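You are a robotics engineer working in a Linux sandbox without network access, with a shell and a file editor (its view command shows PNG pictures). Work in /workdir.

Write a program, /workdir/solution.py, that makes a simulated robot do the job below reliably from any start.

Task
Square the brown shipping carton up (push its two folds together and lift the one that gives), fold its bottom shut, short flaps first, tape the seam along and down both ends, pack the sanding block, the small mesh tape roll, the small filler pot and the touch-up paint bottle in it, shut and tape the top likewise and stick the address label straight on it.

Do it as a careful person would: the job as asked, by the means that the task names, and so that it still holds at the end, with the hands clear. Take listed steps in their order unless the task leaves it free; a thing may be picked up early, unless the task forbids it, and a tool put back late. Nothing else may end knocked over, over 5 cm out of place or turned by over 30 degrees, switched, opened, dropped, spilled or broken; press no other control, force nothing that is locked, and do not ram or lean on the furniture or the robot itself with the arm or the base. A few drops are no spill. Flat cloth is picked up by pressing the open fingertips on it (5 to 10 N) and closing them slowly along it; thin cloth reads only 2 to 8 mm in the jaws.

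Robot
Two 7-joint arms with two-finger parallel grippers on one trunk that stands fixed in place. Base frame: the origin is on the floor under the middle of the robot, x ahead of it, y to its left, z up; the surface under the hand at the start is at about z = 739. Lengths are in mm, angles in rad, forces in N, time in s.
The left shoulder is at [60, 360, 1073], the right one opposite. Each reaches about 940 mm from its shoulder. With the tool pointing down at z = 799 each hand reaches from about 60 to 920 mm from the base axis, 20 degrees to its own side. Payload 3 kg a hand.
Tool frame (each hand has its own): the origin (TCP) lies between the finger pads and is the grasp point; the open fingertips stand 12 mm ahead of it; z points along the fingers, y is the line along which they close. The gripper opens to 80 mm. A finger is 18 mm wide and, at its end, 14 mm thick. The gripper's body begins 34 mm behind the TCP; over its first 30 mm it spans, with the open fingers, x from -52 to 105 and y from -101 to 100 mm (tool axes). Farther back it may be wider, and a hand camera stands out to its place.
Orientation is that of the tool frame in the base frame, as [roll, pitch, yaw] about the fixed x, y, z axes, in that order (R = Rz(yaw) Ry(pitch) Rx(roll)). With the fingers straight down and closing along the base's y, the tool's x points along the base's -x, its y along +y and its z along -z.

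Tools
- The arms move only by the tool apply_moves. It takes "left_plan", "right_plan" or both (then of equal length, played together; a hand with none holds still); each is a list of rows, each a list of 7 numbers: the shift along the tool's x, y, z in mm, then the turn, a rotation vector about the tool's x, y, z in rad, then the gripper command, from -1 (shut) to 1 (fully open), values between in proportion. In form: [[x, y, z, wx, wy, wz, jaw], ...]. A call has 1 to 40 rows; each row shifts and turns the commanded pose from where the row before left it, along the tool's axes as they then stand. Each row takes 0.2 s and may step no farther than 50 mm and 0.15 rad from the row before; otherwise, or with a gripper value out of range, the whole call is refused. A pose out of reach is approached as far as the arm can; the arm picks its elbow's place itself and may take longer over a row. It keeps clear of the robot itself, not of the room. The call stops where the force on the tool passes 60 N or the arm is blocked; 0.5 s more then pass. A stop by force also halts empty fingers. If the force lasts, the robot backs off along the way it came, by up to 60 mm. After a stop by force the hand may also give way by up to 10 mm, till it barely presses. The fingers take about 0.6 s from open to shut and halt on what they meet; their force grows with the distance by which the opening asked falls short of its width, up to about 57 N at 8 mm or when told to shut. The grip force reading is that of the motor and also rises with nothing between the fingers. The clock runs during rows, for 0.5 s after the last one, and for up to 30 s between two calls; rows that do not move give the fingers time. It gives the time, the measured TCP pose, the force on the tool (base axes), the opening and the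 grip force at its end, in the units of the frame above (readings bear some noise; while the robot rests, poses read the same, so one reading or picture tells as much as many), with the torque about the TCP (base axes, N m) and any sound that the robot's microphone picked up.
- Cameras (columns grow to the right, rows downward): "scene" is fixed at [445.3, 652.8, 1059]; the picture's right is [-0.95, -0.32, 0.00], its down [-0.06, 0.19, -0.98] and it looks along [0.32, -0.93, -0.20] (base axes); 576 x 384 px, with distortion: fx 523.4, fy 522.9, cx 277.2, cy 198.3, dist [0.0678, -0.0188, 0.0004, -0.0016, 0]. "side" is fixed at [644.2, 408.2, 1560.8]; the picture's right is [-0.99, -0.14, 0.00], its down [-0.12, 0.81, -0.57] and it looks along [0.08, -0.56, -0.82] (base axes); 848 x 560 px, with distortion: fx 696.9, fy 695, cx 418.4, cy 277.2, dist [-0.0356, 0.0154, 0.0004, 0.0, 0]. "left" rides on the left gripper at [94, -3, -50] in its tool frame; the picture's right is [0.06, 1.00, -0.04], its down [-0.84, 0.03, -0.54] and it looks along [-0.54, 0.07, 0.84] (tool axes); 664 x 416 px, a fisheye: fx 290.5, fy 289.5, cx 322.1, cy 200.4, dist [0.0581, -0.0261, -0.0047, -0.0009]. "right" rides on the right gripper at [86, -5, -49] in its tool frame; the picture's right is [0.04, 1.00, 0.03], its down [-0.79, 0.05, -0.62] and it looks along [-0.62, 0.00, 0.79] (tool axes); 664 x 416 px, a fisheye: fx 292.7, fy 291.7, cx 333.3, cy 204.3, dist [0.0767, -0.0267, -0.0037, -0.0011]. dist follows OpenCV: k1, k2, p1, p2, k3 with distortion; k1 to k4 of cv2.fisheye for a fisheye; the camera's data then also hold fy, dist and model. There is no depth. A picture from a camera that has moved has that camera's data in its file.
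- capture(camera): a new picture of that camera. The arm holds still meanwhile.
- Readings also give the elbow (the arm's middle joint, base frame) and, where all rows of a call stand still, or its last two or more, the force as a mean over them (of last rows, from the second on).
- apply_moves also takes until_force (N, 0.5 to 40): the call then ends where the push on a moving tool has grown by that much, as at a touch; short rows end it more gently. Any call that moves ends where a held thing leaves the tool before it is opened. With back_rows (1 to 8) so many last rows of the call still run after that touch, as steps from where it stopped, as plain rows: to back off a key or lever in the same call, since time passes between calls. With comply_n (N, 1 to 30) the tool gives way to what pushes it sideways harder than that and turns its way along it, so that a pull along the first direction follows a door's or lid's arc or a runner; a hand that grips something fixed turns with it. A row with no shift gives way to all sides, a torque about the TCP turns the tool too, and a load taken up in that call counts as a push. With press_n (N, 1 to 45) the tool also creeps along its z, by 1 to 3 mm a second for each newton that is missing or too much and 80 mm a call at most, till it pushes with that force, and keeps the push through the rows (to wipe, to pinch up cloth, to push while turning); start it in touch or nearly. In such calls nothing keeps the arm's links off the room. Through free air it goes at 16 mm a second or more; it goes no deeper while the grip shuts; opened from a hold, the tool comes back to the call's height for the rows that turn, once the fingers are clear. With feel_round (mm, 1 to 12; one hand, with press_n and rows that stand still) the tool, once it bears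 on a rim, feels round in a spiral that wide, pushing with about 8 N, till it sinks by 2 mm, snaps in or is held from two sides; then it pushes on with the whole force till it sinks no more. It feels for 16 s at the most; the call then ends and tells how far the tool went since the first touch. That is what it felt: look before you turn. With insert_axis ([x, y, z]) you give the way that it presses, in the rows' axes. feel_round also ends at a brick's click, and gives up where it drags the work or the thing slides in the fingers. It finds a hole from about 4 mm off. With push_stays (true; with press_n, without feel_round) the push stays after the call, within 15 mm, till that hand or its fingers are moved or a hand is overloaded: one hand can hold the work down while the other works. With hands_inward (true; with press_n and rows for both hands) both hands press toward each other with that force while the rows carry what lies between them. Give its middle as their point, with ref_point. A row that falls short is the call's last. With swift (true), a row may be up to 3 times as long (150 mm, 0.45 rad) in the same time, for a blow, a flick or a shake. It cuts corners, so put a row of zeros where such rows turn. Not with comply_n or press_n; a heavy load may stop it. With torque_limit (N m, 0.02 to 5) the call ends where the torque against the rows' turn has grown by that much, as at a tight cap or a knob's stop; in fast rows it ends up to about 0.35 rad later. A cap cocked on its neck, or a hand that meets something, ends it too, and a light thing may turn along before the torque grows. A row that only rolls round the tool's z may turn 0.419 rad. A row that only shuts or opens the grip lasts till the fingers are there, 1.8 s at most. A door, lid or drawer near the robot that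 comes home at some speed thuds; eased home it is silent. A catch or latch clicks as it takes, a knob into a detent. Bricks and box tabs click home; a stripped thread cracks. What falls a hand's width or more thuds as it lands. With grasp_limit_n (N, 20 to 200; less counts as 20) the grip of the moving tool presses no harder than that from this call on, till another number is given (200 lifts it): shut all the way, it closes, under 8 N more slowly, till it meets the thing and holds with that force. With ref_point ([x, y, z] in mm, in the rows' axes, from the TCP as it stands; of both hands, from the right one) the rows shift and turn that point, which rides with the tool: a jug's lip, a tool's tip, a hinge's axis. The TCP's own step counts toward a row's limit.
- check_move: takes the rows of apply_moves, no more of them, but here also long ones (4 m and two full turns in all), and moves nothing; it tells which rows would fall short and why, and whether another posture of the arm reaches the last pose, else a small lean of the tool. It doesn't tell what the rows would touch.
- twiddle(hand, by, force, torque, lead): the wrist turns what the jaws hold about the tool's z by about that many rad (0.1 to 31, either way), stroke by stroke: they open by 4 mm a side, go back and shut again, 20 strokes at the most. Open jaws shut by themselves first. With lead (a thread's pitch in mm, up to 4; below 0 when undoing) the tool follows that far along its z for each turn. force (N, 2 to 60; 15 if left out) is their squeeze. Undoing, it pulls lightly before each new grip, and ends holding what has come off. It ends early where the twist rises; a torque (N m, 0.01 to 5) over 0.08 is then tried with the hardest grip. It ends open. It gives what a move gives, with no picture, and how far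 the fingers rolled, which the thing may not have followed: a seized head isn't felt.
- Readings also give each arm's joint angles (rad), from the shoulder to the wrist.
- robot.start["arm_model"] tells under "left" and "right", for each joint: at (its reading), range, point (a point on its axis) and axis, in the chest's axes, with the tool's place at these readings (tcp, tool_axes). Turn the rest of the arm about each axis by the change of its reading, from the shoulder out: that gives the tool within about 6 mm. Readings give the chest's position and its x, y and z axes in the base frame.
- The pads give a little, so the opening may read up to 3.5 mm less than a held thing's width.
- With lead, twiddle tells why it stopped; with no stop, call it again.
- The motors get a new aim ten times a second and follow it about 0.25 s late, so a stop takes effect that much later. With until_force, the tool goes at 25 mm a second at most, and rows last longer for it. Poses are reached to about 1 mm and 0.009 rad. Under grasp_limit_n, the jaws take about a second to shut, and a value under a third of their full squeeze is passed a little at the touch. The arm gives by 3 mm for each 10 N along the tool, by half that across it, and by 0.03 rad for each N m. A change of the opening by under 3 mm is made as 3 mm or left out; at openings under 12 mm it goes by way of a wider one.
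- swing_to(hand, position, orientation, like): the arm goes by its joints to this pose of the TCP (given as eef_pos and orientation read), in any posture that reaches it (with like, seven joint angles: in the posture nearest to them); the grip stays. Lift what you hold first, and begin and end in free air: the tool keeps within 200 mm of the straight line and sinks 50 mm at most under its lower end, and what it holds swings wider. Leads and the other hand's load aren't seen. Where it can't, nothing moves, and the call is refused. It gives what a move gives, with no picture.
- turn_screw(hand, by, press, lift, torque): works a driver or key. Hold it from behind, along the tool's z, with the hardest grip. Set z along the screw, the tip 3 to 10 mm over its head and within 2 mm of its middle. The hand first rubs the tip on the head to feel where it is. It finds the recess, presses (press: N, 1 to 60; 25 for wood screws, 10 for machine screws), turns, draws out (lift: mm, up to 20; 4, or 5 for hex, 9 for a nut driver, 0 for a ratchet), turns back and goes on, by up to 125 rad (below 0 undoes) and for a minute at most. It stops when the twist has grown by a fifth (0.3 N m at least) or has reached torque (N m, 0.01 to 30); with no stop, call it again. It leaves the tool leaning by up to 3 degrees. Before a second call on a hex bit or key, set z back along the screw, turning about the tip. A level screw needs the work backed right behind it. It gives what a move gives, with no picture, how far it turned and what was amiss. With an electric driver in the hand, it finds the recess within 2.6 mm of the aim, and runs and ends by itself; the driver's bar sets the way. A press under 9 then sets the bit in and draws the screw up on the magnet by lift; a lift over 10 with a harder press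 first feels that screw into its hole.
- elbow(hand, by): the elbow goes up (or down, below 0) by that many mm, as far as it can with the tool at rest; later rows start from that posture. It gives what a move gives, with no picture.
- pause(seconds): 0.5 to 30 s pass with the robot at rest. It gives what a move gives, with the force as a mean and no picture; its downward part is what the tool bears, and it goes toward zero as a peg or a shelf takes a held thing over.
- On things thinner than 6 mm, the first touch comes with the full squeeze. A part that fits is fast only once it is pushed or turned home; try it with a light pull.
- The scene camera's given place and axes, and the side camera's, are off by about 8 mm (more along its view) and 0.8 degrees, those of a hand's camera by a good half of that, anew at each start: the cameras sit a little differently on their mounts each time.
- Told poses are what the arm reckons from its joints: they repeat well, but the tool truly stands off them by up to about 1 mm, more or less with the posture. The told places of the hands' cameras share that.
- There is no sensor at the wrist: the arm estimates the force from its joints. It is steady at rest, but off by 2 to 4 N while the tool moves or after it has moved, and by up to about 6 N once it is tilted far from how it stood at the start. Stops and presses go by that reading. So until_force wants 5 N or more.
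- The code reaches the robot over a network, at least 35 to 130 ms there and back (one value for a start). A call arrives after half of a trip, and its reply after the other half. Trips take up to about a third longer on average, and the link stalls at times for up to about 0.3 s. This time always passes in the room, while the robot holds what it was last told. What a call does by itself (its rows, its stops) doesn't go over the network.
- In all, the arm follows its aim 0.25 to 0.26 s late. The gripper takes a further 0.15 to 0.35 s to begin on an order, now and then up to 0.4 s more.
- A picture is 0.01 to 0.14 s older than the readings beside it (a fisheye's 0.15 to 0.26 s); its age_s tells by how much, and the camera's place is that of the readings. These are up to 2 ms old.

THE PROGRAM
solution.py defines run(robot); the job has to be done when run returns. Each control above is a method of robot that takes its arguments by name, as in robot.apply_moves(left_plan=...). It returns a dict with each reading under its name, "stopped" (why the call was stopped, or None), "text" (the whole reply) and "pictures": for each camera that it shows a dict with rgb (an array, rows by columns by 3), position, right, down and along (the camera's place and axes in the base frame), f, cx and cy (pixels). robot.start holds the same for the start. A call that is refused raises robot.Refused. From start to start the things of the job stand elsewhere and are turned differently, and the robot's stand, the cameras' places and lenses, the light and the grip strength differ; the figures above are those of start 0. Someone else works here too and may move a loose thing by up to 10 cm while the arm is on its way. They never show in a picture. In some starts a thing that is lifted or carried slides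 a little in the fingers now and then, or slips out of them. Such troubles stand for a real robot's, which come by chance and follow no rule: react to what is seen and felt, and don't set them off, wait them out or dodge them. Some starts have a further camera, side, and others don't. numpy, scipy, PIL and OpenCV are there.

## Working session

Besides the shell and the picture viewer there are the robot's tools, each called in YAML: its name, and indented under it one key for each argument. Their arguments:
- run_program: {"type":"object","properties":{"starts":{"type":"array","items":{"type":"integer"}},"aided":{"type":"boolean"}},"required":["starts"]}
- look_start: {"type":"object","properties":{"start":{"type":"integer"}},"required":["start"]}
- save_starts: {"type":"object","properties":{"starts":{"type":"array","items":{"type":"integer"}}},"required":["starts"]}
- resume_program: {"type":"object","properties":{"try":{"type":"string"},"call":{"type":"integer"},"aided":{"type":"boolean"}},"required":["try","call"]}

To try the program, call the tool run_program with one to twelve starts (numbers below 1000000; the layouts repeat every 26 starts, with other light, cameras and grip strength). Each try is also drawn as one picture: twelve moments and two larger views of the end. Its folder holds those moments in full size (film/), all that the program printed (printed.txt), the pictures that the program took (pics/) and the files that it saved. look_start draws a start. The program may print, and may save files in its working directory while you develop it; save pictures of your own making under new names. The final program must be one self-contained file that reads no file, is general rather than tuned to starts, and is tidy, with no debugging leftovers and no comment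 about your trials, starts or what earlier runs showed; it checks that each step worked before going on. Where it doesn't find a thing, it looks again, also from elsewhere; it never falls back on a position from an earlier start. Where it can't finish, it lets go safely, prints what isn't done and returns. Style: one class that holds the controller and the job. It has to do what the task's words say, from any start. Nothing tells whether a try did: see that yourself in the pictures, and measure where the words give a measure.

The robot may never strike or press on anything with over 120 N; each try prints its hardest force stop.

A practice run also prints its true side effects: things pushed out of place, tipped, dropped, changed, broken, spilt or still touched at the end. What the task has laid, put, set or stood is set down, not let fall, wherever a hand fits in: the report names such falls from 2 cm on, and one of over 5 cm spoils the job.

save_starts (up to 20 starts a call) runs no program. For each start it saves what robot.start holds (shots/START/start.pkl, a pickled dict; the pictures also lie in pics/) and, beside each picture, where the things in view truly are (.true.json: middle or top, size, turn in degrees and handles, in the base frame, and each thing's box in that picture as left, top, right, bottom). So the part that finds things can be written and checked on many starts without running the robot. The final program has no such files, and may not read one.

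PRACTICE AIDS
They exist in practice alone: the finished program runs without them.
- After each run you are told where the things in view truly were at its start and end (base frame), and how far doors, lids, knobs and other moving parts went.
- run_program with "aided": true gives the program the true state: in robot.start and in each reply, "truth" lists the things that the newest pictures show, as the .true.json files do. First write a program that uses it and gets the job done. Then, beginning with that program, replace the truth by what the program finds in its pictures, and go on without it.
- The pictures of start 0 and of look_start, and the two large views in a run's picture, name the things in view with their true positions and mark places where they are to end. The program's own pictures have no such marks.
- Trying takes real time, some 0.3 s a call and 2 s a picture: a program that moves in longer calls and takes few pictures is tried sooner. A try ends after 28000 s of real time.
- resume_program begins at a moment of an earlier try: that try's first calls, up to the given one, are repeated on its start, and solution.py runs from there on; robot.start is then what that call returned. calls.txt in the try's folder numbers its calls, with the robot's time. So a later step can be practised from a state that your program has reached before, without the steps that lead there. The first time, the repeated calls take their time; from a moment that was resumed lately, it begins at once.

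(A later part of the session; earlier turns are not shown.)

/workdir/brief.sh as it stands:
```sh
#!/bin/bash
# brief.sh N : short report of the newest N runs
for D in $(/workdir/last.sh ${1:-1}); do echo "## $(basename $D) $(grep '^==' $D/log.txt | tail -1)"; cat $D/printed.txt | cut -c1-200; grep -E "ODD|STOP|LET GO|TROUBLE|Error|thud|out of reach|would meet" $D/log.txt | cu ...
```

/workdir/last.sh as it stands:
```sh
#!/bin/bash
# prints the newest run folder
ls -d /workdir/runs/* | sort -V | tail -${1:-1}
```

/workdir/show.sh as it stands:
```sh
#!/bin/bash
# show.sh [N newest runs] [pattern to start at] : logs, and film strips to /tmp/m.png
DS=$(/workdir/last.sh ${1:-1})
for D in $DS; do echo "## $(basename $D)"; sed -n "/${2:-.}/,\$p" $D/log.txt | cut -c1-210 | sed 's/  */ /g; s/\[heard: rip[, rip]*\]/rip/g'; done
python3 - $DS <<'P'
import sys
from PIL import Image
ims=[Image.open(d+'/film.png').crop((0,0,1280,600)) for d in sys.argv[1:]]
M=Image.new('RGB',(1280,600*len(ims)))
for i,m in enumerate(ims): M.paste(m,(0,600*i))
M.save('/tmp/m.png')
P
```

run_program:
  starts: [52,54,55,56,58,60,61,62]
  aided: true

```text
start 52: the program ran to its end; ended at 660 s after 574 calls; force stops 0; side effects: none; picture: runs/072_start52/film.png
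truly, at the start (base frame, mm): brown shipping carton middle [686.0, -156.0, 740.0], turned -117.0 degrees; sanding block middle [682.0, 44.0, 757.0], turned -106.0 degrees; brown shipping carton inside top [647.0, -136.0, 827.0], turned -117.0 degrees; small mesh tape roll middle [833.0, 99.0, 770.0], turned -2.0 degrees; small filler pot middle [702.0, 126.0, 771.0], turned -148.0 degrees; touch-up paint bottle middle [829.0, 26.0, 777.0], turned 100.0 degrees; address label middle [844.0, -407.0, 814.0], turned -101.0 degrees; brown shipping carton back bottom flap middle [526.0, -265.0, 750.0], turned to 0.0 degrees (shut 90.0, open 0.0); brown shipping carton right bottom flap middle [513.0, -298.0, 743.0], turned to -0.0 degrees (shut 90.0, open 0.0); brown shipping carton back wall middle [610.0, -308.0, 750.0], turned to 178.0 degrees (shut 90.0, open 0.0); brown shipping carton back top flap middle [693.0, -350.0, 750.0], turned to 0.0 degrees (shut 90.0, open 0.0); brown shipping carton front bottom flap middle [603.0, -114.0, 740.0], turned to 0.0 degrees (shut 90.0, open 0.0); touch-up goods board middle [749.0, 85.0, 745.0], turned -101.0 degrees; brown shipping carton left bottom flap middle [622.0, -84.0, 747.0], turned to 0.0 degrees (shut 90.0, open 0.0); brown shipping carton left wall middle [702.0, -125.0, 747.0], turned to 2.0 degrees (shut 90.0, open 0.0); brown shipping carton front top flap middle [770.0, -199.0, 740.0], turned to 0.0 degrees (shut 90.0, open 0.0)
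truly, at the end (base frame, mm): brown shipping carton middle [631.0, -62.0, 791.0], turned -10.0 degrees; sanding block middle [617.0, -112.0, 812.0], turned -11.0 degrees; brown shipping carton inside top [615.0, -147.0, 746.0], turned -10.0 degrees; small mesh tape roll middle [555.0, -171.0, 771.0], turned -44.0 degrees; small filler pot middle [620.0, -117.0, 769.0], turned -7.0 degrees; touch-up paint bottle middle [634.0, -179.0, 776.0], turned 50.0 degrees; address label middle [610.0, -190.0, 843.0], turned -101.0 degrees; brown shipping carton back top flap middle [611.0, -191.0, 841.0], turned to 90.2 degrees (shut 90.0, open 0.0); brown shipping carton left top flap middle [540.0, -133.0, 838.0], turned to 90.0 degrees (shut 90.0, open 0.0); brown shipping carton front top flap middle [623.0, -105.0, 841.0], turned to 90.2 degrees (shut 90.0, open 0.0); brown shipping carton back wall middle [604.0, -234.0, 791.0], turned to 91.4 degrees (shut 90.0, open 0.0); brown shipping carton left wall middle [497.0, -126.0, 791.0], turned to 88.6 degrees (shut 90.0, open 0.0); brown shipping carton back bottom flap middle [611.0, -191.0, 740.0], turned to 90.0 degrees (shut 90.0, open 0.0); brown shipping carton left bottom flap middle [540.0, -133.0, 744.0], turned to 89.7 degrees (shut 90.0, open 0.0); brown shipping carton right wall middle [737.0, -170.0, 791.0], turned to 88.6 degrees (shut 90.0, open 0.0); brown shipping carton front bottom flap middle [623.0, -105.0, 740.0], turned to 90.0 degrees (shut 90.0, open 0.0)
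truly, parts that move: brown shipping carton back bottom flap turns from 90 (shut) to 0 (open) degrees: 0 at the start, -0.2 to 90.3 on the way, 90 at the end; brown shipping carton right bottom flap turns from 90 (shut) to 0 (open) degrees: -0 at the start, -0 to 92 on the way, 89.7 at the end; brown shipping carton back wall turns from 90 (shut) to 0 (open) degrees: 178 at the start, 88.4 to 178 on the way, 91.4 at the end; brown shipping carton back top flap turns from 90 (shut) to 0 (open) degrees: 0 at the start, -0.2 to 90.3 on the way, 90.2 at the end; brown shipping carton front bottom flap turns from 90 (shut) to 0 (open) degrees: 0 at the start, -6.5 to 90.3 on the way, 90 at the end; brown shipping carton left bottom flap turns from 90 (shut) to 0 (open) degrees: 0 at the start, 0 to 95.2 on the way, 89.7 at the end; brown shipping carton left wall turns from 90 (shut) to 0 (open) degrees: 2 at the start, 2 to 91.7 on the way, 88.6 at the end; brown shipping carton front top flap turns from 90 (shut) to 0 (open) degrees: 0 at the start, -0.1 to 90.3 on the way, 90.2 at the end
The label sits 4 mm from the middle of the flap, turned by 1.2 degrees.

start 54: the program ran to its end; ended at 762 s after 629 calls; force stops 0; side effects: none; picture: runs/072_start54/film.png
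truly, at the start (base frame, mm): brown shipping carton middle [666.0, -182.0, 732.0], turned -79.0 degrees; sanding block middle [699.0, 124.0, 749.0], turned -88.0 degrees; brown shipping carton inside top [622.0, -190.0, 819.0], turned -79.0 degrees; small mesh tape roll middle [834.0, 180.0, 761.0], turned -145.0 degrees; small filler pot middle [705.0, 226.0, 762.0], turned -14.0 degrees; touch-up paint bottle middle [836.0, 87.0, 768.0], turned 152.0 degrees; address label middle [892.0, -353.0, 806.0], turned -107.0 degrees; brown shipping carton back bottom flap middle [605.0, -366.0, 742.0], turned to 0.0 degrees (shut 90.0, open 0.0); brown shipping carton front bottom flap middle [574.0, -199.0, 732.0], turned to 0.0 degrees (shut 90.0, open 0.0); brown shipping carton left bottom flap middle [571.0, -164.0, 739.0], turned to 0.0 degrees (shut 90.0, open 0.0); brown shipping carton right bottom flap middle [616.0, -400.0, 735.0], turned to -0.0 degrees (shut 90.0, open 0.0); brown shipping carton back wall middle [698.0, -349.0, 742.0], turned to 178.0 degrees (shut 90.0, open 0.0); brown shipping carton left wall middle [659.0, -147.0, 739.0], turned to 2.0 degrees (shut 90.0, open 0.0); brown shipping carton right wall middle [704.0, -383.0, 735.0], turned to 2.0 degrees (shut 90.0, open 0.0); touch-up goods board middle [754.0, 159.0, 736.0], turned -100.0 degrees; brown shipping carton back top flap middle [790.0, -331.0, 742.0], turned to 0.0 degrees (shut 90.0, open 0.0)
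truly, at the end (base frame, mm): brown shipping carton middle [626.0, -42.0, 783.0], turned -32.0 degrees; sanding block middle [598.0, -86.0, 803.0], turned -31.0 degrees; brown shipping carton inside top [580.0, -116.0, 738.0], turned -32.0 degrees; small mesh tape roll middle [517.0, -117.0, 763.0], turned 153.0 degrees; small filler pot middle [599.0, -88.0, 760.0], turned 105.0 degrees; touch-up paint bottle middle [582.0, -157.0, 768.0], turned 92.0 degrees; address label middle [560.0, -155.0, 836.0], turned -121.0 degrees; brown shipping carton back top flap middle [562.0, -156.0, 834.0], turned to 90.2 degrees (shut 90.0, open 0.0); brown shipping carton left top flap middle [516.0, -74.0, 830.0], turned to 89.9 degrees (shut 90.0, open 0.0); brown shipping carton back wall middle [539.0, -193.0, 783.0], turned to 92.3 degrees (shut 90.0, open 0.0); brown shipping carton front top flap middle [603.0, -79.0, 834.0], turned to 90.2 degrees (shut 90.0, open 0.0); brown shipping carton right top flap middle [648.0, -161.0, 830.0], turned to 89.9 degrees (shut 90.0, open 0.0); brown shipping carton left wall middle [479.0, -53.0, 783.0], turned to 87.7 degrees (shut 90.0, open 0.0); brown shipping carton right wall middle [685.0, -182.0, 783.0], turned to 87.7 degrees (shut 90.0, open 0.0); brown shipping carton back bottom flap middle [562.0, -156.0, 732.0], turned to 90.0 degrees (shut 90.0, open 0.0); brown shipping carton left bottom flap middle [516.0, -74.0, 736.0], turned to 89.7 degrees (shut 90.0, open 0.0)
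truly, parts that move: brown shipping carton back bottom flap turns from 90 (shut) to 0 (open) degrees: 0 at the start, 0 to 90.3 on the way, 90 at the end; brown shipping carton front bottom flap turns from 90 (shut) to 0 (open) degrees: 0 at the start, -3.8 to 90.3 on the way, 90 at the end; brown shipping carton left bottom flap turns from 90 (shut) to 0 (open) degrees: 0 at the start, 0 to 95.5 on the way, 89.7 at the end; brown shipping carton right bottom flap turns from 90 (shut) to 0 (open) degrees: -0 at the start, -0 to 92.2 on the way, 89.7 at the end; brown shipping carton back wall turns from 90 (shut) to 0 (open) degrees: 178 at the start, 89.9 to 178 on the way, 92.3 at the end; brown shipping carton left wall turns from 90 (shut) to 0 (open) degrees: 2 at the start, 2 to 90.1 on the way, 87.7 at the end; brown shipping carton right wall turns from 90 (shut) to 0 (open) degrees: 2 at the start, 2 to 90.1 on the way, 87.7 at the end; brown shipping carton back top flap turns from 90 (shut) to 0 (open) degrees: 0 at the start, -0.1 to 90.3 on the way, 90.2 at the end
Trying again: the label is not where it was.
Trying again: the carton doesn't show as it should stand.
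Trying again: the carton doesn't show as it should stand.
Trying again: the carton doesn't show as it should stand.
CRASH label

start 55: the program ran to its end; ended at 695 s after 602 calls; force stops 0; side effects: none; picture: runs/072_start55/film.png
truly, at the start (base frame, mm): brown shipping carton middle [718.0, 0.0, 747.0], turned -106.0 degrees; sanding block middle [834.0, 336.0, 764.0], turned 117.0 degrees; brown shipping carton inside top [675.0, 12.0, 834.0], turned -106.0 degrees; small mesh tape roll middle [851.0, 246.0, 773.0], turned 169.0 degrees; small filler pot middle [743.0, 225.0, 779.0], turned -99.0 degrees; touch-up paint bottle middle [709.0, 293.0, 782.0], turned 180.0 degrees; address label middle [893.0, -265.0, 821.0], turned -109.0 degrees; brown shipping carton back bottom flap middle [581.0, -137.0, 757.0], turned to 0.0 degrees (shut 90.0, open 0.0); brown shipping carton right bottom flap middle [575.0, -172.0, 750.0], turned to -0.0 degrees (shut 90.0, open 0.0); brown shipping carton right wall middle [661.0, -197.0, 750.0], turned to 2.0 degrees (shut 90.0, open 0.0); brown shipping carton back wall middle [671.0, -163.0, 757.0], turned to 178.0 degrees (shut 90.0, open 0.0); touch-up goods board middle [795.0, 286.0, 751.0], turned 109.0 degrees; brown shipping carton right top flap middle [748.0, -222.0, 750.0], turned to -0.0 degrees (shut 90.0, open 0.0); brown shipping carton back top flap middle [761.0, -189.0, 757.0], turned to 0.0 degrees (shut 90.0, open 0.0); brown shipping carton front bottom flap middle [628.0, 26.0, 747.0], turned to 0.0 degrees (shut 90.0, open 0.0)
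truly, at the end (base frame, mm): brown shipping carton middle [641.0, 40.0, 798.0], turned -11.0 degrees; sanding block middle [631.0, -11.0, 821.0], turned 169.0 degrees; brown shipping carton inside top [625.0, -45.0, 753.0], turned -11.0 degrees; small mesh tape roll middle [561.0, -65.0, 775.0], turned 125.0 degrees; small filler pot middle [629.0, -14.0, 777.0], turned 41.0 degrees; touch-up paint bottle middle [644.0, -83.0, 782.0], turned 139.0 degrees; address label middle [620.0, -87.0, 850.0], turned -101.0 degrees; brown shipping carton back top flap middle [620.0, -89.0, 848.0], turned to 90.2 degrees (shut 90.0, open 0.0); brown shipping carton left top flap middle [549.0, -30.0, 845.0], turned to 90.0 degrees (shut 90.0, open 0.0); brown shipping carton front top flap middle [633.0, -3.0, 848.0], turned to 90.2 degrees (shut 90.0, open 0.0); brown shipping carton right top flap middle [704.0, -61.0, 845.0], turned to 90.0 degrees (shut 90.0, open 0.0); brown shipping carton back wall middle [612.0, -132.0, 798.0], turned to 91.3 degrees (shut 90.0, open 0.0); brown shipping carton left wall middle [507.0, -23.0, 798.0], turned to 88.7 degrees (shut 90.0, open 0.0); brown shipping carton left bottom flap middle [549.0, -30.0, 751.0], turned to 89.7 degrees (shut 90.0, open 0.0); brown shipping carton back bottom flap middle [620.0, -89.0, 747.0], turned to 90.0 degrees (shut 90.0, open 0.0); brown shipping carton front bottom flap middle [633.0, -3.0, 747.0], turned to 90.0 degrees (shut 90.0, open 0.0)
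truly, parts that move: brown shipping carton back bottom flap turns from 90 (shut) to 0 (open) degrees: 0 at the start, -0.2 to 90.3 on the way, 90 at the end; brown shipping carton right bottom flap turns from 90 (shut) to 0 (open) degrees: -0 at the start, -0 to 92.8 on the way, 89.7 at the end; brown shipping carton right wall turns from 90 (shut) to 0 (open) degrees: 2 at the start, 2 to 90.9 on the way, 88.7 at the end; brown shipping carton back wall turns from 90 (shut) to 0 (open) degrees: 178 at the start, 89.1 to 178 on the way, 91.3 at the end; brown shipping carton right top flap turns from 90 (shut) to 0 (open) degrees: -0 at the start, -0 to 90 on the way, 90 at the end; brown shipping carton back top flap turns from 90 (shut) to 0 (open) degrees: 0 at the start, -0.2 to 90.3 on the way, 90.2 at the end; brown shipping carton front bottom flap turns from 90 (shut) to 0 (open) degrees: 0 at the start, -4.3 to 90.3 on the way, 90 at the end; brown shipping carton left bottom flap turns from 90 (shut) to 0 (open) degrees: 0 at the start, 0 to 95.4 on the way, 89.7 at the end
Trying again: the label is not where it was.
The label sits 3 mm from the middle of the flap, turned by 0.1 degrees.

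start 56: the program ran to its end; ended at 641 s after 541 calls; force stops 0; side effects: none; picture: runs/072_start56/film.png
truly, at the start (base frame, mm): brown shipping carton middle [688.0, -110.0, 738.0], turned -109.0 degrees; sanding block middle [819.0, 142.0, 756.0], turned 97.0 degrees; brown shipping carton inside top [646.0, -96.0, 824.0], turned -109.0 degrees; small mesh tape roll middle [673.0, 207.0, 766.0], turned -27.0 degrees; small filler pot middle [644.0, 117.0, 769.0], turned -117.0 degrees; touch-up paint bottle middle [806.0, 60.0, 772.0], turned 8.0 degrees; address label middle [914.0, -329.0, 811.0], turned -90.0 degrees; brown shipping carton back wall middle [633.0, -271.0, 748.0], turned to 178.0 degrees (shut 90.0, open 0.0); brown shipping carton back bottom flap middle [545.0, -241.0, 748.0], turned to 0.0 degrees (shut 90.0, open 0.0); brown shipping carton back top flap middle [722.0, -302.0, 748.0], turned to 0.0 degrees (shut 90.0, open 0.0); brown shipping carton right bottom flap middle [537.0, -275.0, 741.0], turned to -0.0 degrees (shut 90.0, open 0.0); brown shipping carton front bottom flap middle [600.0, -80.0, 738.0], turned to 0.0 degrees (shut 90.0, open 0.0); brown shipping carton left wall middle [700.0, -77.0, 745.0], turned to 2.0 degrees (shut 90.0, open 0.0); brown shipping carton front top flap middle [777.0, -141.0, 738.0], turned to 0.0 degrees (shut 90.0, open 0.0); brown shipping carton left bottom flap middle [615.0, -48.0, 745.0], turned to 0.0 degrees (shut 90.0, open 0.0); brown shipping carton left top flap middle [785.0, -106.0, 745.0], turned to 0.0 degrees (shut 90.0, open 0.0)
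truly, at the end (base frame, mm): brown shipping carton middle [655.0, -40.0, 788.0], turned -10.0 degrees; sanding block middle [645.0, -91.0, 807.0], turned 171.0 degrees; brown shipping carton inside top [640.0, -125.0, 744.0], turned -10.0 degrees; small mesh tape roll middle [584.0, -148.0, 767.0], turned -69.0 degrees; small filler pot middle [647.0, -93.0, 766.0], turned 23.0 degrees; touch-up paint bottle middle [662.0, -162.0, 771.0], turned -31.0 degrees; address label middle [636.0, -168.0, 841.0], turned -101.0 degrees; brown shipping carton back top flap middle [636.0, -169.0, 839.0], turned to 90.2 degrees (shut 90.0, open 0.0); brown shipping carton left top flap middle [564.0, -111.0, 835.0], turned to 90.0 degrees (shut 90.0, open 0.0); brown shipping carton front top flap middle [648.0, -82.0, 839.0], turned to 90.2 degrees (shut 90.0, open 0.0); brown shipping carton back wall middle [628.0, -211.0, 788.0], turned to 91.1 degrees (shut 90.0, open 0.0); brown shipping carton left wall middle [522.0, -104.0, 788.0], turned to 88.9 degrees (shut 90.0, open 0.0); brown shipping carton left bottom flap middle [564.0, -111.0, 741.0], turned to 89.7 degrees (shut 90.0, open 0.0); brown shipping carton back bottom flap middle [636.0, -169.0, 738.0], turned to 90.0 degrees (shut 90.0, open 0.0); brown shipping carton right wall middle [762.0, -147.0, 788.0], turned to 88.9 degrees (shut 90.0, open 0.0); brown shipping carton front bottom flap middle [648.0, -82.0, 738.0], turned to 90.0 degrees (shut 90.0, open 0.0)
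truly, parts that move: brown shipping carton back wall turns from 90 (shut) to 0 (open) degrees: 178 at the start, 89.3 to 178 on the way, 91.1 at the end; brown shipping carton back bottom flap turns from 90 (shut) to 0 (open) degrees: 0 at the start, -0.1 to 90.3 on the way, 90 at the end; brown shipping carton back top flap turns from 90 (shut) to 0 (open) degrees: 0 at the start, -0.1 to 90.3 on the way, 90.2 at the end; brown shipping carton right bottom flap turns from 90 (shut) to 0 (open) degrees: -0 at the start, -0 to 92.1 on the way, 89.7 at the end; brown shipping carton front bottom flap turns from 90 (shut) to 0 (open) degrees: 0 at the start, -3.8 to 90.3 on the way, 90 at the end; brown shipping carton left wall turns from 90 (shut) to 0 (open) degrees: 2 at the start, 2 to 90.8 on the way, 88.9 at the end; brown shipping carton front top flap turns from 90 (shut) to 0 (open) degrees: 0 at the start, -0.1 to 90.3 on the way, 90.2 at the end; brown shipping carton left bottom flap turns from 90 (shut) to 0 (open) degrees: 0 at the start, 0 to 95.4 on the way, 89.7 at the end
The label sits 3 mm from the middle of the flap, turned by 0.4 degrees.

start 58: the program ran to its end; ended at 648 s after 560 calls; force stops 0; side effects: none; picture: runs/072_start58/film.png
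truly, at the start (base frame, mm): brown shipping carton middle [676.0, -103.0, 739.0], turned -101.0 degrees; sanding block middle [842.0, 218.0, 756.0], turned 83.0 degrees; brown shipping carton inside top [632.0, -95.0, 826.0], turned -101.0 degrees; small mesh tape roll middle [678.0, 200.0, 768.0], turned -121.0 degrees; small filler pot middle [697.0, 124.0, 771.0], turned 7.0 degrees; touch-up paint bottle middle [852.0, 130.0, 772.0], turned 34.0 degrees; address label middle [888.0, -326.0, 812.0], turned -108.0 degrees; brown shipping carton back bottom flap middle [552.0, -253.0, 749.0], turned to 0.0 degrees (shut 90.0, open 0.0); brown shipping carton right bottom flap middle [550.0, -288.0, 742.0], turned to -0.0 degrees (shut 90.0, open 0.0); brown shipping carton back wall middle [644.0, -270.0, 749.0], turned to 178.0 degrees (shut 90.0, open 0.0); brown shipping carton right wall middle [638.0, -305.0, 742.0], turned to 2.0 degrees (shut 90.0, open 0.0); brown shipping carton front bottom flap middle [584.0, -86.0, 739.0], turned to 0.0 degrees (shut 90.0, open 0.0); brown shipping carton left bottom flap middle [594.0, -52.0, 746.0], turned to 0.0 degrees (shut 90.0, open 0.0); brown shipping carton back top flap middle [737.0, -288.0, 749.0], turned to 0.0 degrees (shut 90.0, open 0.0); brown shipping carton right top flap middle [726.0, -322.0, 742.0], turned to -0.0 degrees (shut 90.0, open 0.0); brown shipping carton left wall middle [683.0, -69.0, 746.0], turned to 2.0 degrees (shut 90.0, open 0.0)
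truly, at the end (base frame, mm): brown shipping carton middle [667.0, -32.0, 790.0], turned -11.0 degrees; sanding block middle [658.0, -83.0, 811.0], turned 170.0 degrees; brown shipping carton inside top [650.0, -118.0, 745.0], turned -11.0 degrees; small mesh tape roll middle [589.0, -142.0, 769.0], turned -161.0 degrees; small filler pot middle [657.0, -85.0, 769.0], turned 147.0 degrees; touch-up paint bottle middle [673.0, -155.0, 772.0], turned -15.0 degrees; address label middle [646.0, -161.0, 842.0], turned -101.0 degrees; brown shipping carton back top flap middle [648.0, -162.0, 840.0], turned to 90.2 degrees (shut 90.0, open 0.0); brown shipping carton left top flap middle [576.0, -102.0, 836.0], turned to 89.9 degrees (shut 90.0, open 0.0); brown shipping carton front top flap middle [658.0, -75.0, 840.0], turned to 90.2 degrees (shut 90.0, open 0.0); brown shipping carton right top flap middle [730.0, -135.0, 836.0], turned to 89.9 degrees (shut 90.0, open 0.0); brown shipping carton back wall middle [640.0, -204.0, 790.0], turned to 92.3 degrees (shut 90.0, open 0.0); brown shipping carton left wall middle [534.0, -95.0, 790.0], turned to 87.7 degrees (shut 90.0, open 0.0); brown shipping carton left bottom flap middle [576.0, -102.0, 743.0], turned to 89.7 degrees (shut 90.0, open 0.0); brown shipping carton back bottom flap middle [648.0, -162.0, 739.0], turned to 90.0 degrees (shut 90.0, open 0.0); brown shipping carton right wall middle [773.0, -142.0, 790.0], turned to 87.7 degrees (shut 90.0, open 0.0)
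truly, parts that move: brown shipping carton back bottom flap turns from 90 (shut) to 0 (open) degrees: 0 at the start, 0 to 90.3 on the way, 90 at the end; brown shipping carton right bottom flap turns from 90 (shut) to 0 (open) degrees: -0 at the start, -0 to 92.3 on the way, 89.7 at the end; brown shipping carton back wall turns from 90 (shut) to 0 (open) degrees: 178 at the start, 89 to 178 on the way, 92.3 at the end; brown shipping carton right wall turns from 90 (shut) to 0 (open) degrees: 2 at the start, 2 to 91.1 on the way, 87.7 at the end; brown shipping carton front bottom flap turns from 90 (shut) to 0 (open) degrees: 0 at the start, -3.9 to 90.3 on the way, 90 at the end; brown shipping carton left bottom flap turns from 90 (shut) to 0 (open) degrees: 0 at the start, 0 to 95.8 on the way, 89.7 at the end; brown shipping carton back top flap turns from 90 (shut) to 0 (open) degrees: 0 at the start, 0 to 90.3 on the way, 90.2 at the end; brown shipping carton right top flap turns from 90 (shut) to 0 (open) degrees: -0 at the start, -0 to 91.8 on the way, 89.9 at the end
The label sits 3 mm from the middle of the flap, turned by 0.1 degrees.

start 60: the program ran to its end; ended at 749 s after 608 calls; force stops 0; side effects: none; picture: runs/072_start60/film.png
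truly, at the start (base frame, mm): brown shipping carton middle [670.0, -77.0, 737.0], turned -107.0 degrees; sanding block middle [687.0, 216.0, 754.0], turned 61.0 degrees; brown shipping carton inside top [628.0, -63.0, 824.0], turned -107.0 degrees; small mesh tape roll middle [688.0, 297.0, 765.0], turned -178.0 degrees; small filler pot middle [836.0, 300.0, 767.0], turned -134.0 degrees; touch-up paint bottle middle [812.0, 216.0, 775.0], turned 78.0 degrees; address label middle [884.0, -266.0, 810.0], turned -86.0 degrees; brown shipping carton back bottom flap middle [530.0, -211.0, 747.0], turned to 0.0 degrees (shut 90.0, open 0.0); brown shipping carton back wall middle [620.0, -239.0, 747.0], turned to 178.0 degrees (shut 90.0, open 0.0); brown shipping carton right bottom flap middle [524.0, -246.0, 740.0], turned to -0.0 degrees (shut 90.0, open 0.0); brown shipping carton front bottom flap middle [581.0, -49.0, 737.0], turned to 0.0 degrees (shut 90.0, open 0.0); brown shipping carton back top flap middle [710.0, -267.0, 747.0], turned to 0.0 degrees (shut 90.0, open 0.0); brown shipping carton left bottom flap middle [595.0, -17.0, 744.0], turned to 0.0 degrees (shut 90.0, open 0.0); brown shipping carton left wall middle [681.0, -43.0, 744.0], turned to 2.0 degrees (shut 90.0, open 0.0); brown shipping carton front top flap middle [760.0, -104.0, 737.0], turned to 0.0 degrees (shut 90.0, open 0.0); brown shipping carton left top flap middle [767.0, -70.0, 744.0], turned to 0.0 degrees (shut 90.0, open 0.0)
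truly, at the end (base frame, mm): brown shipping carton middle [660.0, -32.0, 788.0], turned -11.0 degrees; sanding block middle [650.0, -82.0, 809.0], turned 168.0 degrees; brown shipping carton inside top [642.0, -117.0, 743.0], turned -11.0 degrees; small mesh tape roll middle [581.0, -139.0, 766.0], turned 154.0 degrees; small filler pot middle [650.0, -82.0, 764.0], turned 5.0 degrees; touch-up paint bottle middle [663.0, -154.0, 774.0], turned 38.0 degrees; address label middle [635.0, -158.0, 840.0], turned -105.0 degrees; brown shipping carton back top flap middle [640.0, -161.0, 838.0], turned to 90.2 degrees (shut 90.0, open 0.0); brown shipping carton left top flap middle [569.0, -101.0, 835.0], turned to 89.9 degrees (shut 90.0, open 0.0); brown shipping carton front top flap middle [651.0, -75.0, 838.0], turned to 90.2 degrees (shut 90.0, open 0.0); brown shipping carton back wall middle [631.0, -204.0, 788.0], turned to 92.2 degrees (shut 90.0, open 0.0); brown shipping carton left wall middle [526.0, -94.0, 788.0], turned to 87.8 degrees (shut 90.0, open 0.0); brown shipping carton back bottom flap middle [640.0, -161.0, 737.0], turned to 90.0 degrees (shut 90.0, open 0.0); brown shipping carton left bottom flap middle [569.0, -101.0, 741.0], turned to 89.7 degrees (shut 90.0, open 0.0); brown shipping carton front bottom flap middle [651.0, -75.0, 737.0], turned to 90.0 degrees (shut 90.0, open 0.0); touch-up goods board middle [763.0, 260.0, 741.0], turned -96.0 degrees
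truly, parts that move: brown shipping carton back bottom flap turns from 90 (shut) to 0 (open) degrees: 0 at the start, -0.1 to 90.3 on the way, 90 at the end; brown shipping carton back wall turns from 90 (shut) to 0 (open) degrees: 178 at the start, 90.1 to 178 on the way, 92.2 at the end; brown shipping carton right bottom flap turns from 90 (shut) to 0 (open) degrees: -0 at the start, -0 to 92 on the way, 89.7 at the end; brown shipping carton front bottom flap turns from 90 (shut) to 0 (open) degrees: 0 at the start, -4.2 to 90.3 on the way, 90 at the end; brown shipping carton back top flap turns from 90 (shut) to 0 (open) degrees: 0 at the start, 0 to 90.3 on the way, 90.2 at the end; brown shipping carton left bottom flap turns from 90 (shut) to 0 (open) degrees: 0 at the start, 0 to 94.5 on the way, 89.7 at the end; brown shipping carton left wall turns from 90 (shut) to 0 (open) degrees: 2 at the start, 2 to 89.9 on the way, 87.8 at the end; brown shipping carton front top flap turns from 90 (shut) to 0 (open) degrees: 0 at the start, -0.4 to 90.3 on the way, 90.2 at the end
The label sits 9 mm from the middle of the flap, turned by 4.1 degrees.

start 61: the program ran to its end; ended at 920 s after 786 calls; force stops 0; side effects: none; picture: runs/072_start61/film.png
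truly, at the start (base frame, mm): brown shipping carton middle [683.0, -114.0, 733.0], turned -114.0 degrees; sanding block middle [761.0, 168.0, 750.0], turned 162.0 degrees; brown shipping carton inside top [642.0, -96.0, 820.0], turned -114.0 degrees; small mesh tape roll middle [798.0, 283.0, 761.0], turned -73.0 degrees; small filler pot middle [718.0, 332.0, 763.0], turned -121.0 degrees; touch-up paint bottle middle [697.0, 201.0, 769.0], turned -43.0 degrees; address label middle [868.0, -306.0, 806.0], turned -107.0 degrees; touch-up goods board middle [742.0, 225.0, 737.0], turned -17.0 degrees; brown shipping carton back bottom flap middle [529.0, -232.0, 743.0], turned to 0.0 degrees (shut 90.0, open 0.0); brown shipping carton right bottom flap middle [518.0, -266.0, 736.0], turned to -0.0 degrees (shut 90.0, open 0.0); brown shipping carton back wall middle [615.0, -269.0, 743.0], turned to 178.0 degrees (shut 90.0, open 0.0); brown shipping carton front bottom flap middle [597.0, -76.0, 733.0], turned to 0.0 degrees (shut 90.0, open 0.0); brown shipping carton left bottom flap middle [615.0, -46.0, 740.0], turned to 0.0 degrees (shut 90.0, open 0.0); brown shipping carton right wall middle [600.0, -302.0, 736.0], turned to 2.0 degrees (shut 90.0, open 0.0); brown shipping carton left wall middle [697.0, -82.0, 740.0], turned to 2.0 degrees (shut 90.0, open 0.0); brown shipping carton back top flap middle [701.0, -307.0, 743.0], turned to 0.0 degrees (shut 90.0, open 0.0)
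truly, at the end (base frame, mm): brown shipping carton middle [676.0, -39.0, 783.0], turned -6.0 degrees; sanding block middle [672.0, -87.0, 800.0], turned -7.0 degrees; brown shipping carton inside top [668.0, -125.0, 739.0], turned -6.0 degrees; small mesh tape roll middle [608.0, -153.0, 763.0], turned -110.0 degrees; small filler pot middle [670.0, -89.0, 761.0], turned 28.0 degrees; touch-up paint bottle middle [692.0, -159.0, 769.0], turned -77.0 degrees; address label middle [868.0, -306.0, 806.0], turned -107.0 degrees; label feeder middle [892.0, -314.0, 769.0], turned -107.0 degrees; red tape gun middle [688.0, -520.0, 760.0], turned 45.0 degrees; brown shipping carton right wall middle [792.0, -137.0, 783.0], turned to 87.7 degrees (shut 90.0, open 0.0); brown shipping carton right top flap middle [749.0, -135.0, 830.0], turned to 89.9 degrees (shut 90.0, open 0.0); brown shipping carton back wall middle [666.0, -212.0, 783.0], turned to 92.3 degrees (shut 90.0, open 0.0); brown shipping carton right bottom flap middle [749.0, -135.0, 737.0], turned to 89.7 degrees (shut 90.0, open 0.0); brown shipping carton back top flap middle [670.0, -169.0, 834.0], turned to 90.1 degrees (shut 90.0, open 0.0); brown shipping carton front top flap middle [672.0, -82.0, 834.0], turned to 90.2 degrees (shut 90.0, open 0.0); brown shipping carton left top flap middle [593.0, -116.0, 830.0], turned to 89.9 degrees (shut 90.0, open 0.0)
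truly, parts that move: brown shipping carton back bottom flap turns from 90 (shut) to 0 (open) degrees: 0 at the start, 0 to 90.3 on the way, 90 at the end; brown shipping carton right bottom flap turns from 90 (shut) to 0 (open) degrees: -0 at the start, -0 to 92.8 on the way, 89.7 at the end; brown shipping carton back wall turns from 90 (shut) to 0 (open) degrees: 178 at the start, 88.7 to 178 on the way, 92.3 at the end; brown shipping carton front bottom flap turns from 90 (shut) to 0 (open) degrees: 0 at the start, -4.5 to 90.3 on the way, 90 at the end; brown shipping carton left bottom flap turns from 90 (shut) to 0 (open) degrees: 0 at the start, 0 to 96.1 on the way, 89.7 at the end; brown shipping carton right wall turns from 90 (shut) to 0 (open) degrees: 2 at the start, 2 to 91.4 on the way, 87.7 at the end; brown shipping carton left wall turns from 90 (shut) to 0 (open) degrees: 2 at the start, 2 to 91.4 on the way, 87.7 at the end; brown shipping carton back top flap turns from 90 (shut) to 0 (open) degrees: 0 at the start, 0 to 90.3 on the way, 90.1 at the end
Trying again: the tape doesn't stick.
Trying again: the tape doesn't stick.
Trying again: the tape doesn't stick.
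Trying again: the label is not where it was.
CRASH label

start 62: the program ran to its end; ended at 531 s after 477 calls; force stops 0; side effects: sanding block was let fall 2 cm into its place; picture: runs/072_start62/film.png
truly, at the start (base frame, mm): brown shipping carton middle [698.0, -13.0, 739.0], turned -99.0 degrees; sanding block middle [876.0, 197.0, 756.0], turned -180.0 degrees; brown shipping carton inside top [654.0, -6.0, 826.0], turned -99.0 degrees; small mesh tape roll middle [777.0, 316.0, 768.0], turned 161.0 degrees; small filler pot middle [857.0, 317.0, 771.0], turned -115.0 degrees; touch-up paint bottle middle [772.0, 220.0, 775.0], turned -41.0 degrees; address label middle [937.0, -215.0, 813.0], turned -90.0 degrees; brown shipping carton back bottom flap middle [577.0, -165.0, 749.0], turned to 0.0 degrees (shut 90.0, open 0.0); brown shipping carton right bottom flap middle [575.0, -201.0, 742.0], turned to -0.0 degrees (shut 90.0, open 0.0); brown shipping carton left bottom flap middle [615.0, 36.0, 746.0], turned to 0.0 degrees (shut 90.0, open 0.0); brown shipping carton back wall middle [670.0, -181.0, 749.0], turned to 178.0 degrees (shut 90.0, open 0.0); brown shipping carton right wall middle [664.0, -216.0, 742.0], turned to 2.0 degrees (shut 90.0, open 0.0); brown shipping carton front bottom flap middle [605.0, 2.0, 739.0], turned to 0.0 degrees (shut 90.0, open 0.0); touch-up goods board middle [821.0, 265.0, 743.0], turned 4.0 degrees; brown shipping carton left wall middle [704.0, 21.0, 746.0], turned to 2.0 degrees (shut 90.0, open 0.0); brown shipping carton back top flap middle [762.0, -196.0, 749.0], turned to 0.0 degrees (shut 90.0, open 0.0)
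truly, at the end (base frame, mm): brown shipping carton middle [658.0, -34.0, 790.0], turned -11.0 degrees; sanding block middle [881.0, 197.0, 756.0], turned -177.0 degrees; brown shipping carton inside top [641.0, -119.0, 745.0], turned -11.0 degrees; small mesh tape roll middle [580.0, -145.0, 769.0], turned 170.0 degrees; small filler pot middle [646.0, -85.0, 768.0], turned 24.0 degrees; touch-up paint bottle middle [663.0, -153.0, 775.0], turned -80.0 degrees; address label middle [937.0, -215.0, 813.0], turned -90.0 degrees; touch-up goods board middle [821.0, 264.0, 743.0], turned 4.0 degrees; brown shipping carton back top flap middle [631.0, -204.0, 884.0], turned to 1.4 degrees (shut 90.0, open 0.0); carton leaflet middle [1096.0, 105.0, 870.0], turned -87.0 degrees; brown shipping carton left top flap middle [525.0, -96.0, 880.0], turned to 0.0 degrees (shut 90.0, open 0.0); brown shipping carton back wall middle [631.0, -205.0, 790.0], turned to 92.3 degrees (shut 90.0, open 0.0); brown shipping carton front top flap middle [659.0, -34.0, 884.0], turned to -0.6 degrees (shut 90.0, open 0.0); brown shipping carton left wall middle [525.0, -96.0, 790.0], turned to 87.7 degrees (shut 90.0, open 0.0); brown shipping carton right top flap middle [763.0, -143.0, 880.0], turned to 1.0 degrees (shut 90.0, open 0.0); red tape gun middle [723.0, -386.0, 766.0], turned 14.0 degrees
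truly, parts that move: brown shipping carton back bottom flap turns from 90 (shut) to 0 (open) degrees: 0 at the start, 0 to 90.3 on the way, 90.2 at the end; brown shipping carton right bottom flap turns from 90 (shut) to 0 (open) degrees: -0 at the start, -0 to 92.3 on the way, 89.9 at the end; brown shipping carton left bottom flap turns from 90 (shut) to 0 (open) degrees: 0 at the start, 0 to 95.6 on the way, 89.9 at the end; brown shipping carton back wall turns from 90 (shut) to 0 (open) degrees: 178 at the start, 90.2 to 178 on the way, 92.3 at the end; brown shipping carton right wall turns from 90 (shut) to 0 (open) degrees: 2 at the start, 2 to 89.8 on the way, 87.7 at the end; brown shipping carton front bottom flap turns from 90 (shut) to 0 (open) degrees: 0 at the start, -4.3 to 90.3 on the way, 90.2 at the end; brown shipping carton left wall turns from 90 (shut) to 0 (open) degrees: 2 at the start, 2 to 89.8 on the way, 87.7 at the end; brown shipping carton back top flap turns from 90 (shut) to 0 (open) degrees: 0 at the start, -0.3 to 5.5 on the way, 1.4 at the end
Trying again: the roll is not where it was.
Trying again: stopped in row 15 (left hand): the held thing left the tool; the commanded pose is now the measured one.
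Trying again: something is in the way beside the block.
Trying again: stopped in row 4 (left hand): the held thing left the tool; the commanded pose is now the measured one.
CRASH pack
```

```bash
cd /workdir; ./brief.sh 8
```

```text
## 072_start52 == label t=596
The label sits 4 mm from the middle of the flap, turned by 1.2 degrees.
 ODD find tray [19.4 -1.7 -0.2] q0.76 s0.42
## 072_start54 == label t=605
Trying again: the label is not where it was.
Trying again: the carton doesn't show as it should stand.
Trying again: the carton doesn't show as it should stand.
Trying again: the carton doesn't show as it should stand.
CRASH label
 ODD short label:982 lay_label:1026 left : row 7, 8 (row 7: the arm is stretched; short by 7.0 mm and 0.0 rad; no clear posture reaches the last 
 ODD short label:982 lay_label:1026 left : row 1 (row 1: the arm is stretched; short by 18.0 mm and 0.0 rad; no clear posture reaches the last po
 ODD short label:982 lay_label:1026 left : row 1 (row 1: the arm is stretched; short by 18.0 mm and 0.0 rad; no clear posture reaches the last po
 ODD short label:982 lay_label:1026 left : row 1 (row 1: the arm is stretched; short by 25.0 mm and 0.0 rad; no clear posture reaches the last po
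 ODD short label:982 lay_label:1026 left : row 1 (row 1: the arm is stretched; short by 30.0 mm and 0.0 rad; no clear posture reaches the last po
 ODD short label:982 lay_label:1026 left : row 1 (row 1: the arm is stretched; short by 26.0 mm and 0.0 rad; no clear posture reaches the last po
 ODD short label:982 lay_label:1026 left : row 1 (row 1: the arm is stretched; short by 24.0 mm and 0.0 rad; no clear posture reaches the last po
 ODD short label:982 lay_label:1026 left : row 1 (row 1: the arm is stretched; short by 21.0 mm and 0.0 rad; no clear posture reaches the last po
 ODD short label:982 lay_label:1026 left : row 1 (row 1: the arm is stretched; short by 19.0 mm and 0.0 rad; no clear posture reaches the last po
 left hand out of reach, approached as far as the arm can: row 1 (row 1: the arm is stretched; short by 19.0 mm and 0.0 rad) left joints allow a turn about the tool's z of: [1.92, -3.84] 
 ODD short label:982 lay_label:1029 left : row 1 (row 1: the arm is stretched; short by 19.0 mm and 0.0 rad; another posture of the arm reaches t
 ODD confirm label [81.5 6.4 12.2] q0.19 
LET GO the label is not where it was
 ODD carton label ('left', 'right') c=7,-65,52 y-20 th88 q0.13
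LET GO the carton doesn't show as it should stand
 ODD carton label ('left', 'right') c=7,-65,52 y-20 th88 q0.13
LET GO the carton doesn't show as it should stand
 ODD carton label ('left', 'right') c=7,-65,52 y-20 th88 q0.15
LET GO the carton doesn't show as it should stand
 raise RuntimeError(complaint)
RuntimeError: the carton doesn't show as it should stand
 if self.setbacks > 3: raise KeyError('too many setbacks')
KeyError: 'too many setbacks'
## 072_start55 == label t=574
Trying again: the label is not where it was.
The label sits 3 mm from the middle of the flap, turned by 0.1 degrees.
 ODD find label [ 38.7 -13.6 90. ] q0.91 s0.22
 ODD short label:981 take_label:1007 right : row 25 (row 25: the arm is stretched; short by 12.0 mm and 0.0 rad; no clear posture reaches the last
 ODD short label:981 take_label:1007 right : row 1 (row 1: the arm is stretched; short by 11.0 mm and 0.035 rad; no clear posture reaches the last
 ODD short label:981 take_label:1007 right : row 1 (row 1: the arm is stretched; short by 11.0 mm and 0.035 rad; no clear posture reaches the last
 ODD short label:981 take_label:1007 right : row 1 (row 1: the arm is stretched; short by 11.0 mm and 0.035 rad; no clear posture reaches the last
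 ODD short label:981 take_label:1007 right : row 1 (row 1: the arm is stretched; short by 11.0 mm and 0.035 rad; no clear posture reaches the last
 ODD confirm label [ 44.8 -17.7 -89.5] q0.42 
LET GO the label is not where it was
## 072_start56 == label t=577
The label sits 3 mm from the middle of the flap, turned by 0.4 degrees.
## 072_start58 == label t=577
The label sits 3 mm from the middle of the flap, turned by 0.1 degrees.
 ODD short label:982 lay_label:1026 left : row 7, 8 (row 7: the arm is stretched; short by 14.0 mm and 0.0 rad; no clear posture reaches the last
 ODD short label:982 lay_label:1026 left : row 1 (row 1: the arm is stretched; short by 25.0 mm and 0.0 rad; no clear posture reaches the last po
 ODD short label:982 lay_label:1026 left : row 1 (row 1: the arm is stretched; short by 25.0 mm and 0.0 rad; no clear posture reaches the last po
 ODD short label:982 lay_label:1026 left : row 1 (row 1: the arm is stretched; short by 31.0 mm and 0.0 rad; no clear posture reaches the last po
 ODD short label:982 lay_label:1026 left : row 1 (row 1: the arm is stretched; short by 32.0 mm and 0.0 rad; no clear posture reaches the last po
 ODD short label:982 lay_label:1026 left : row 1 (row 1: the arm is stretched; short by 28.0 mm and 0.0 rad; no clear posture reaches the last po
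 ODD short label:982 lay_label:1026 left : row 1 (row 1: the arm is stretched; short by 25.0 mm and 0.0 rad; no clear posture reaches the last po
 ODD short label:982 lay_label:1026 left : row 1 (row 1: the arm is stretched; short by 22.0 mm and 0.0 rad; no clear posture reaches the last po
 ODD short label:982 lay_label:1026 left : row 1 (row 1: the arm is stretched; short by 19.0 mm and 0.017 rad; no clear posture reaches the last 
 left hand out of reach, approached as far as the arm can: row 1 (row 1: the arm is stretched; short by 19.0 mm and 0.017 rad) left joints allow a turn about the tool's z of: [1.92, -3.84] 
 ODD short label:982 lay_label:1029 left : row 1 (row 1: the arm is stretched; short by 19.0 mm and 0.0 rad; another posture of the arm reaches t
## 072_start60 == label t=675
The label sits 9 mm from the middle of the flap, turned by 4.1 degrees.
 ODD short label:982 lay_label:1026 left : row 8 (row 8: the arm is stretched; short by 8.0 mm and 0.0 rad; no clear posture reaches the last pos
 ODD short label:982 lay_label:1026 left : row 1 (row 1: the arm is stretched; short by 14.0 mm and 0.0 rad; no clear posture reaches the last po
 ODD short label:982 lay_label:1026 left : row 2 (row 2: the arm is stretched; short by 13.0 mm and 0.0 rad; no clear posture reaches the last po
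 ODD short label:982 lay_label:1026 left : row 1 (row 1: the arm is stretched; short by 7.0 mm and 0.0 rad; no clear posture reaches the last pos
## 072_start61 == label t=890
Trying again: the tape doesn't stick.
Trying again: the tape doesn't stick.
Trying again: the tape doesn't stick.
Trying again: the label is not where it was.
CRASH label
LET GO the tape doesn't stick
LET GO the tape doesn't stick
LET GO the tape doesn't stick
 ODD find label [ 41.5 -13.3 -89.9] q0.69 s0.25
 ODD short label:981 take_label:1007 right : row 25 (row 25: the arm is stretched; short by 12.0 mm and 0.0 rad; no clear posture reaches the last
 ODD confirm label [ 44.6 -16.5 -88.6] q0.40 
LET GO the label is not where it was
 raise RuntimeError(complaint)
RuntimeError: the label is not where it was
 if self.setbacks > 3: raise KeyError('too many setbacks')
KeyError: 'too many setbacks'
## 072_start62 == pack t=311
Trying again: the roll is not where it was.
Trying again: stopped in row 15 (left hand): the held thing left the tool; the commanded pose is now the measured one.
Trying again: something is in the way beside the block.
Trying again: stopped in row 4 (left hand): the held thing left the tool; the commanded pose is now the measured one.
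CRASH pack
 ODD confirm roll [ 2.5 29.2 0. ] q0.09 
LET GO the roll is not where it was
317 STOP pick:947 L -2,-3,-2 R -2,-1,0 | c=3,0,52 y0 th88 roll -203,2,24 t0 15 (left hand): the held thing left the tool; the commanded [heard: thud]
LET GO stopped in row 15 (left hand): the held thing left the tool; the commanded pose is now the measured one
 ODD find roll [ 0.9 5.7 -0. ] q0.95 s0.28
 ODD confirm roll [-3.3 4.8 -0. ] q1.23 
LET GO something is in the way beside the block
477 STOP pick:945 L -3,0,-1 R -3,0,0 | c=2,1,52 y0 th88 block -353,174,18 t0 4 (left hand): the held thing left the tool; the commanded p 
LET GO stopped in row 4 (left hand): the held thing left the tool; the commanded pose is now the measured one
 raise RuntimeError(complaint)
RuntimeError: stopped in row 4 (left hand): the held thing left the tool; the commanded pose is now the measured one
 if self.setbacks > 3: raise KeyError('too many setbacks')
KeyError: 'too many setbacks'
```

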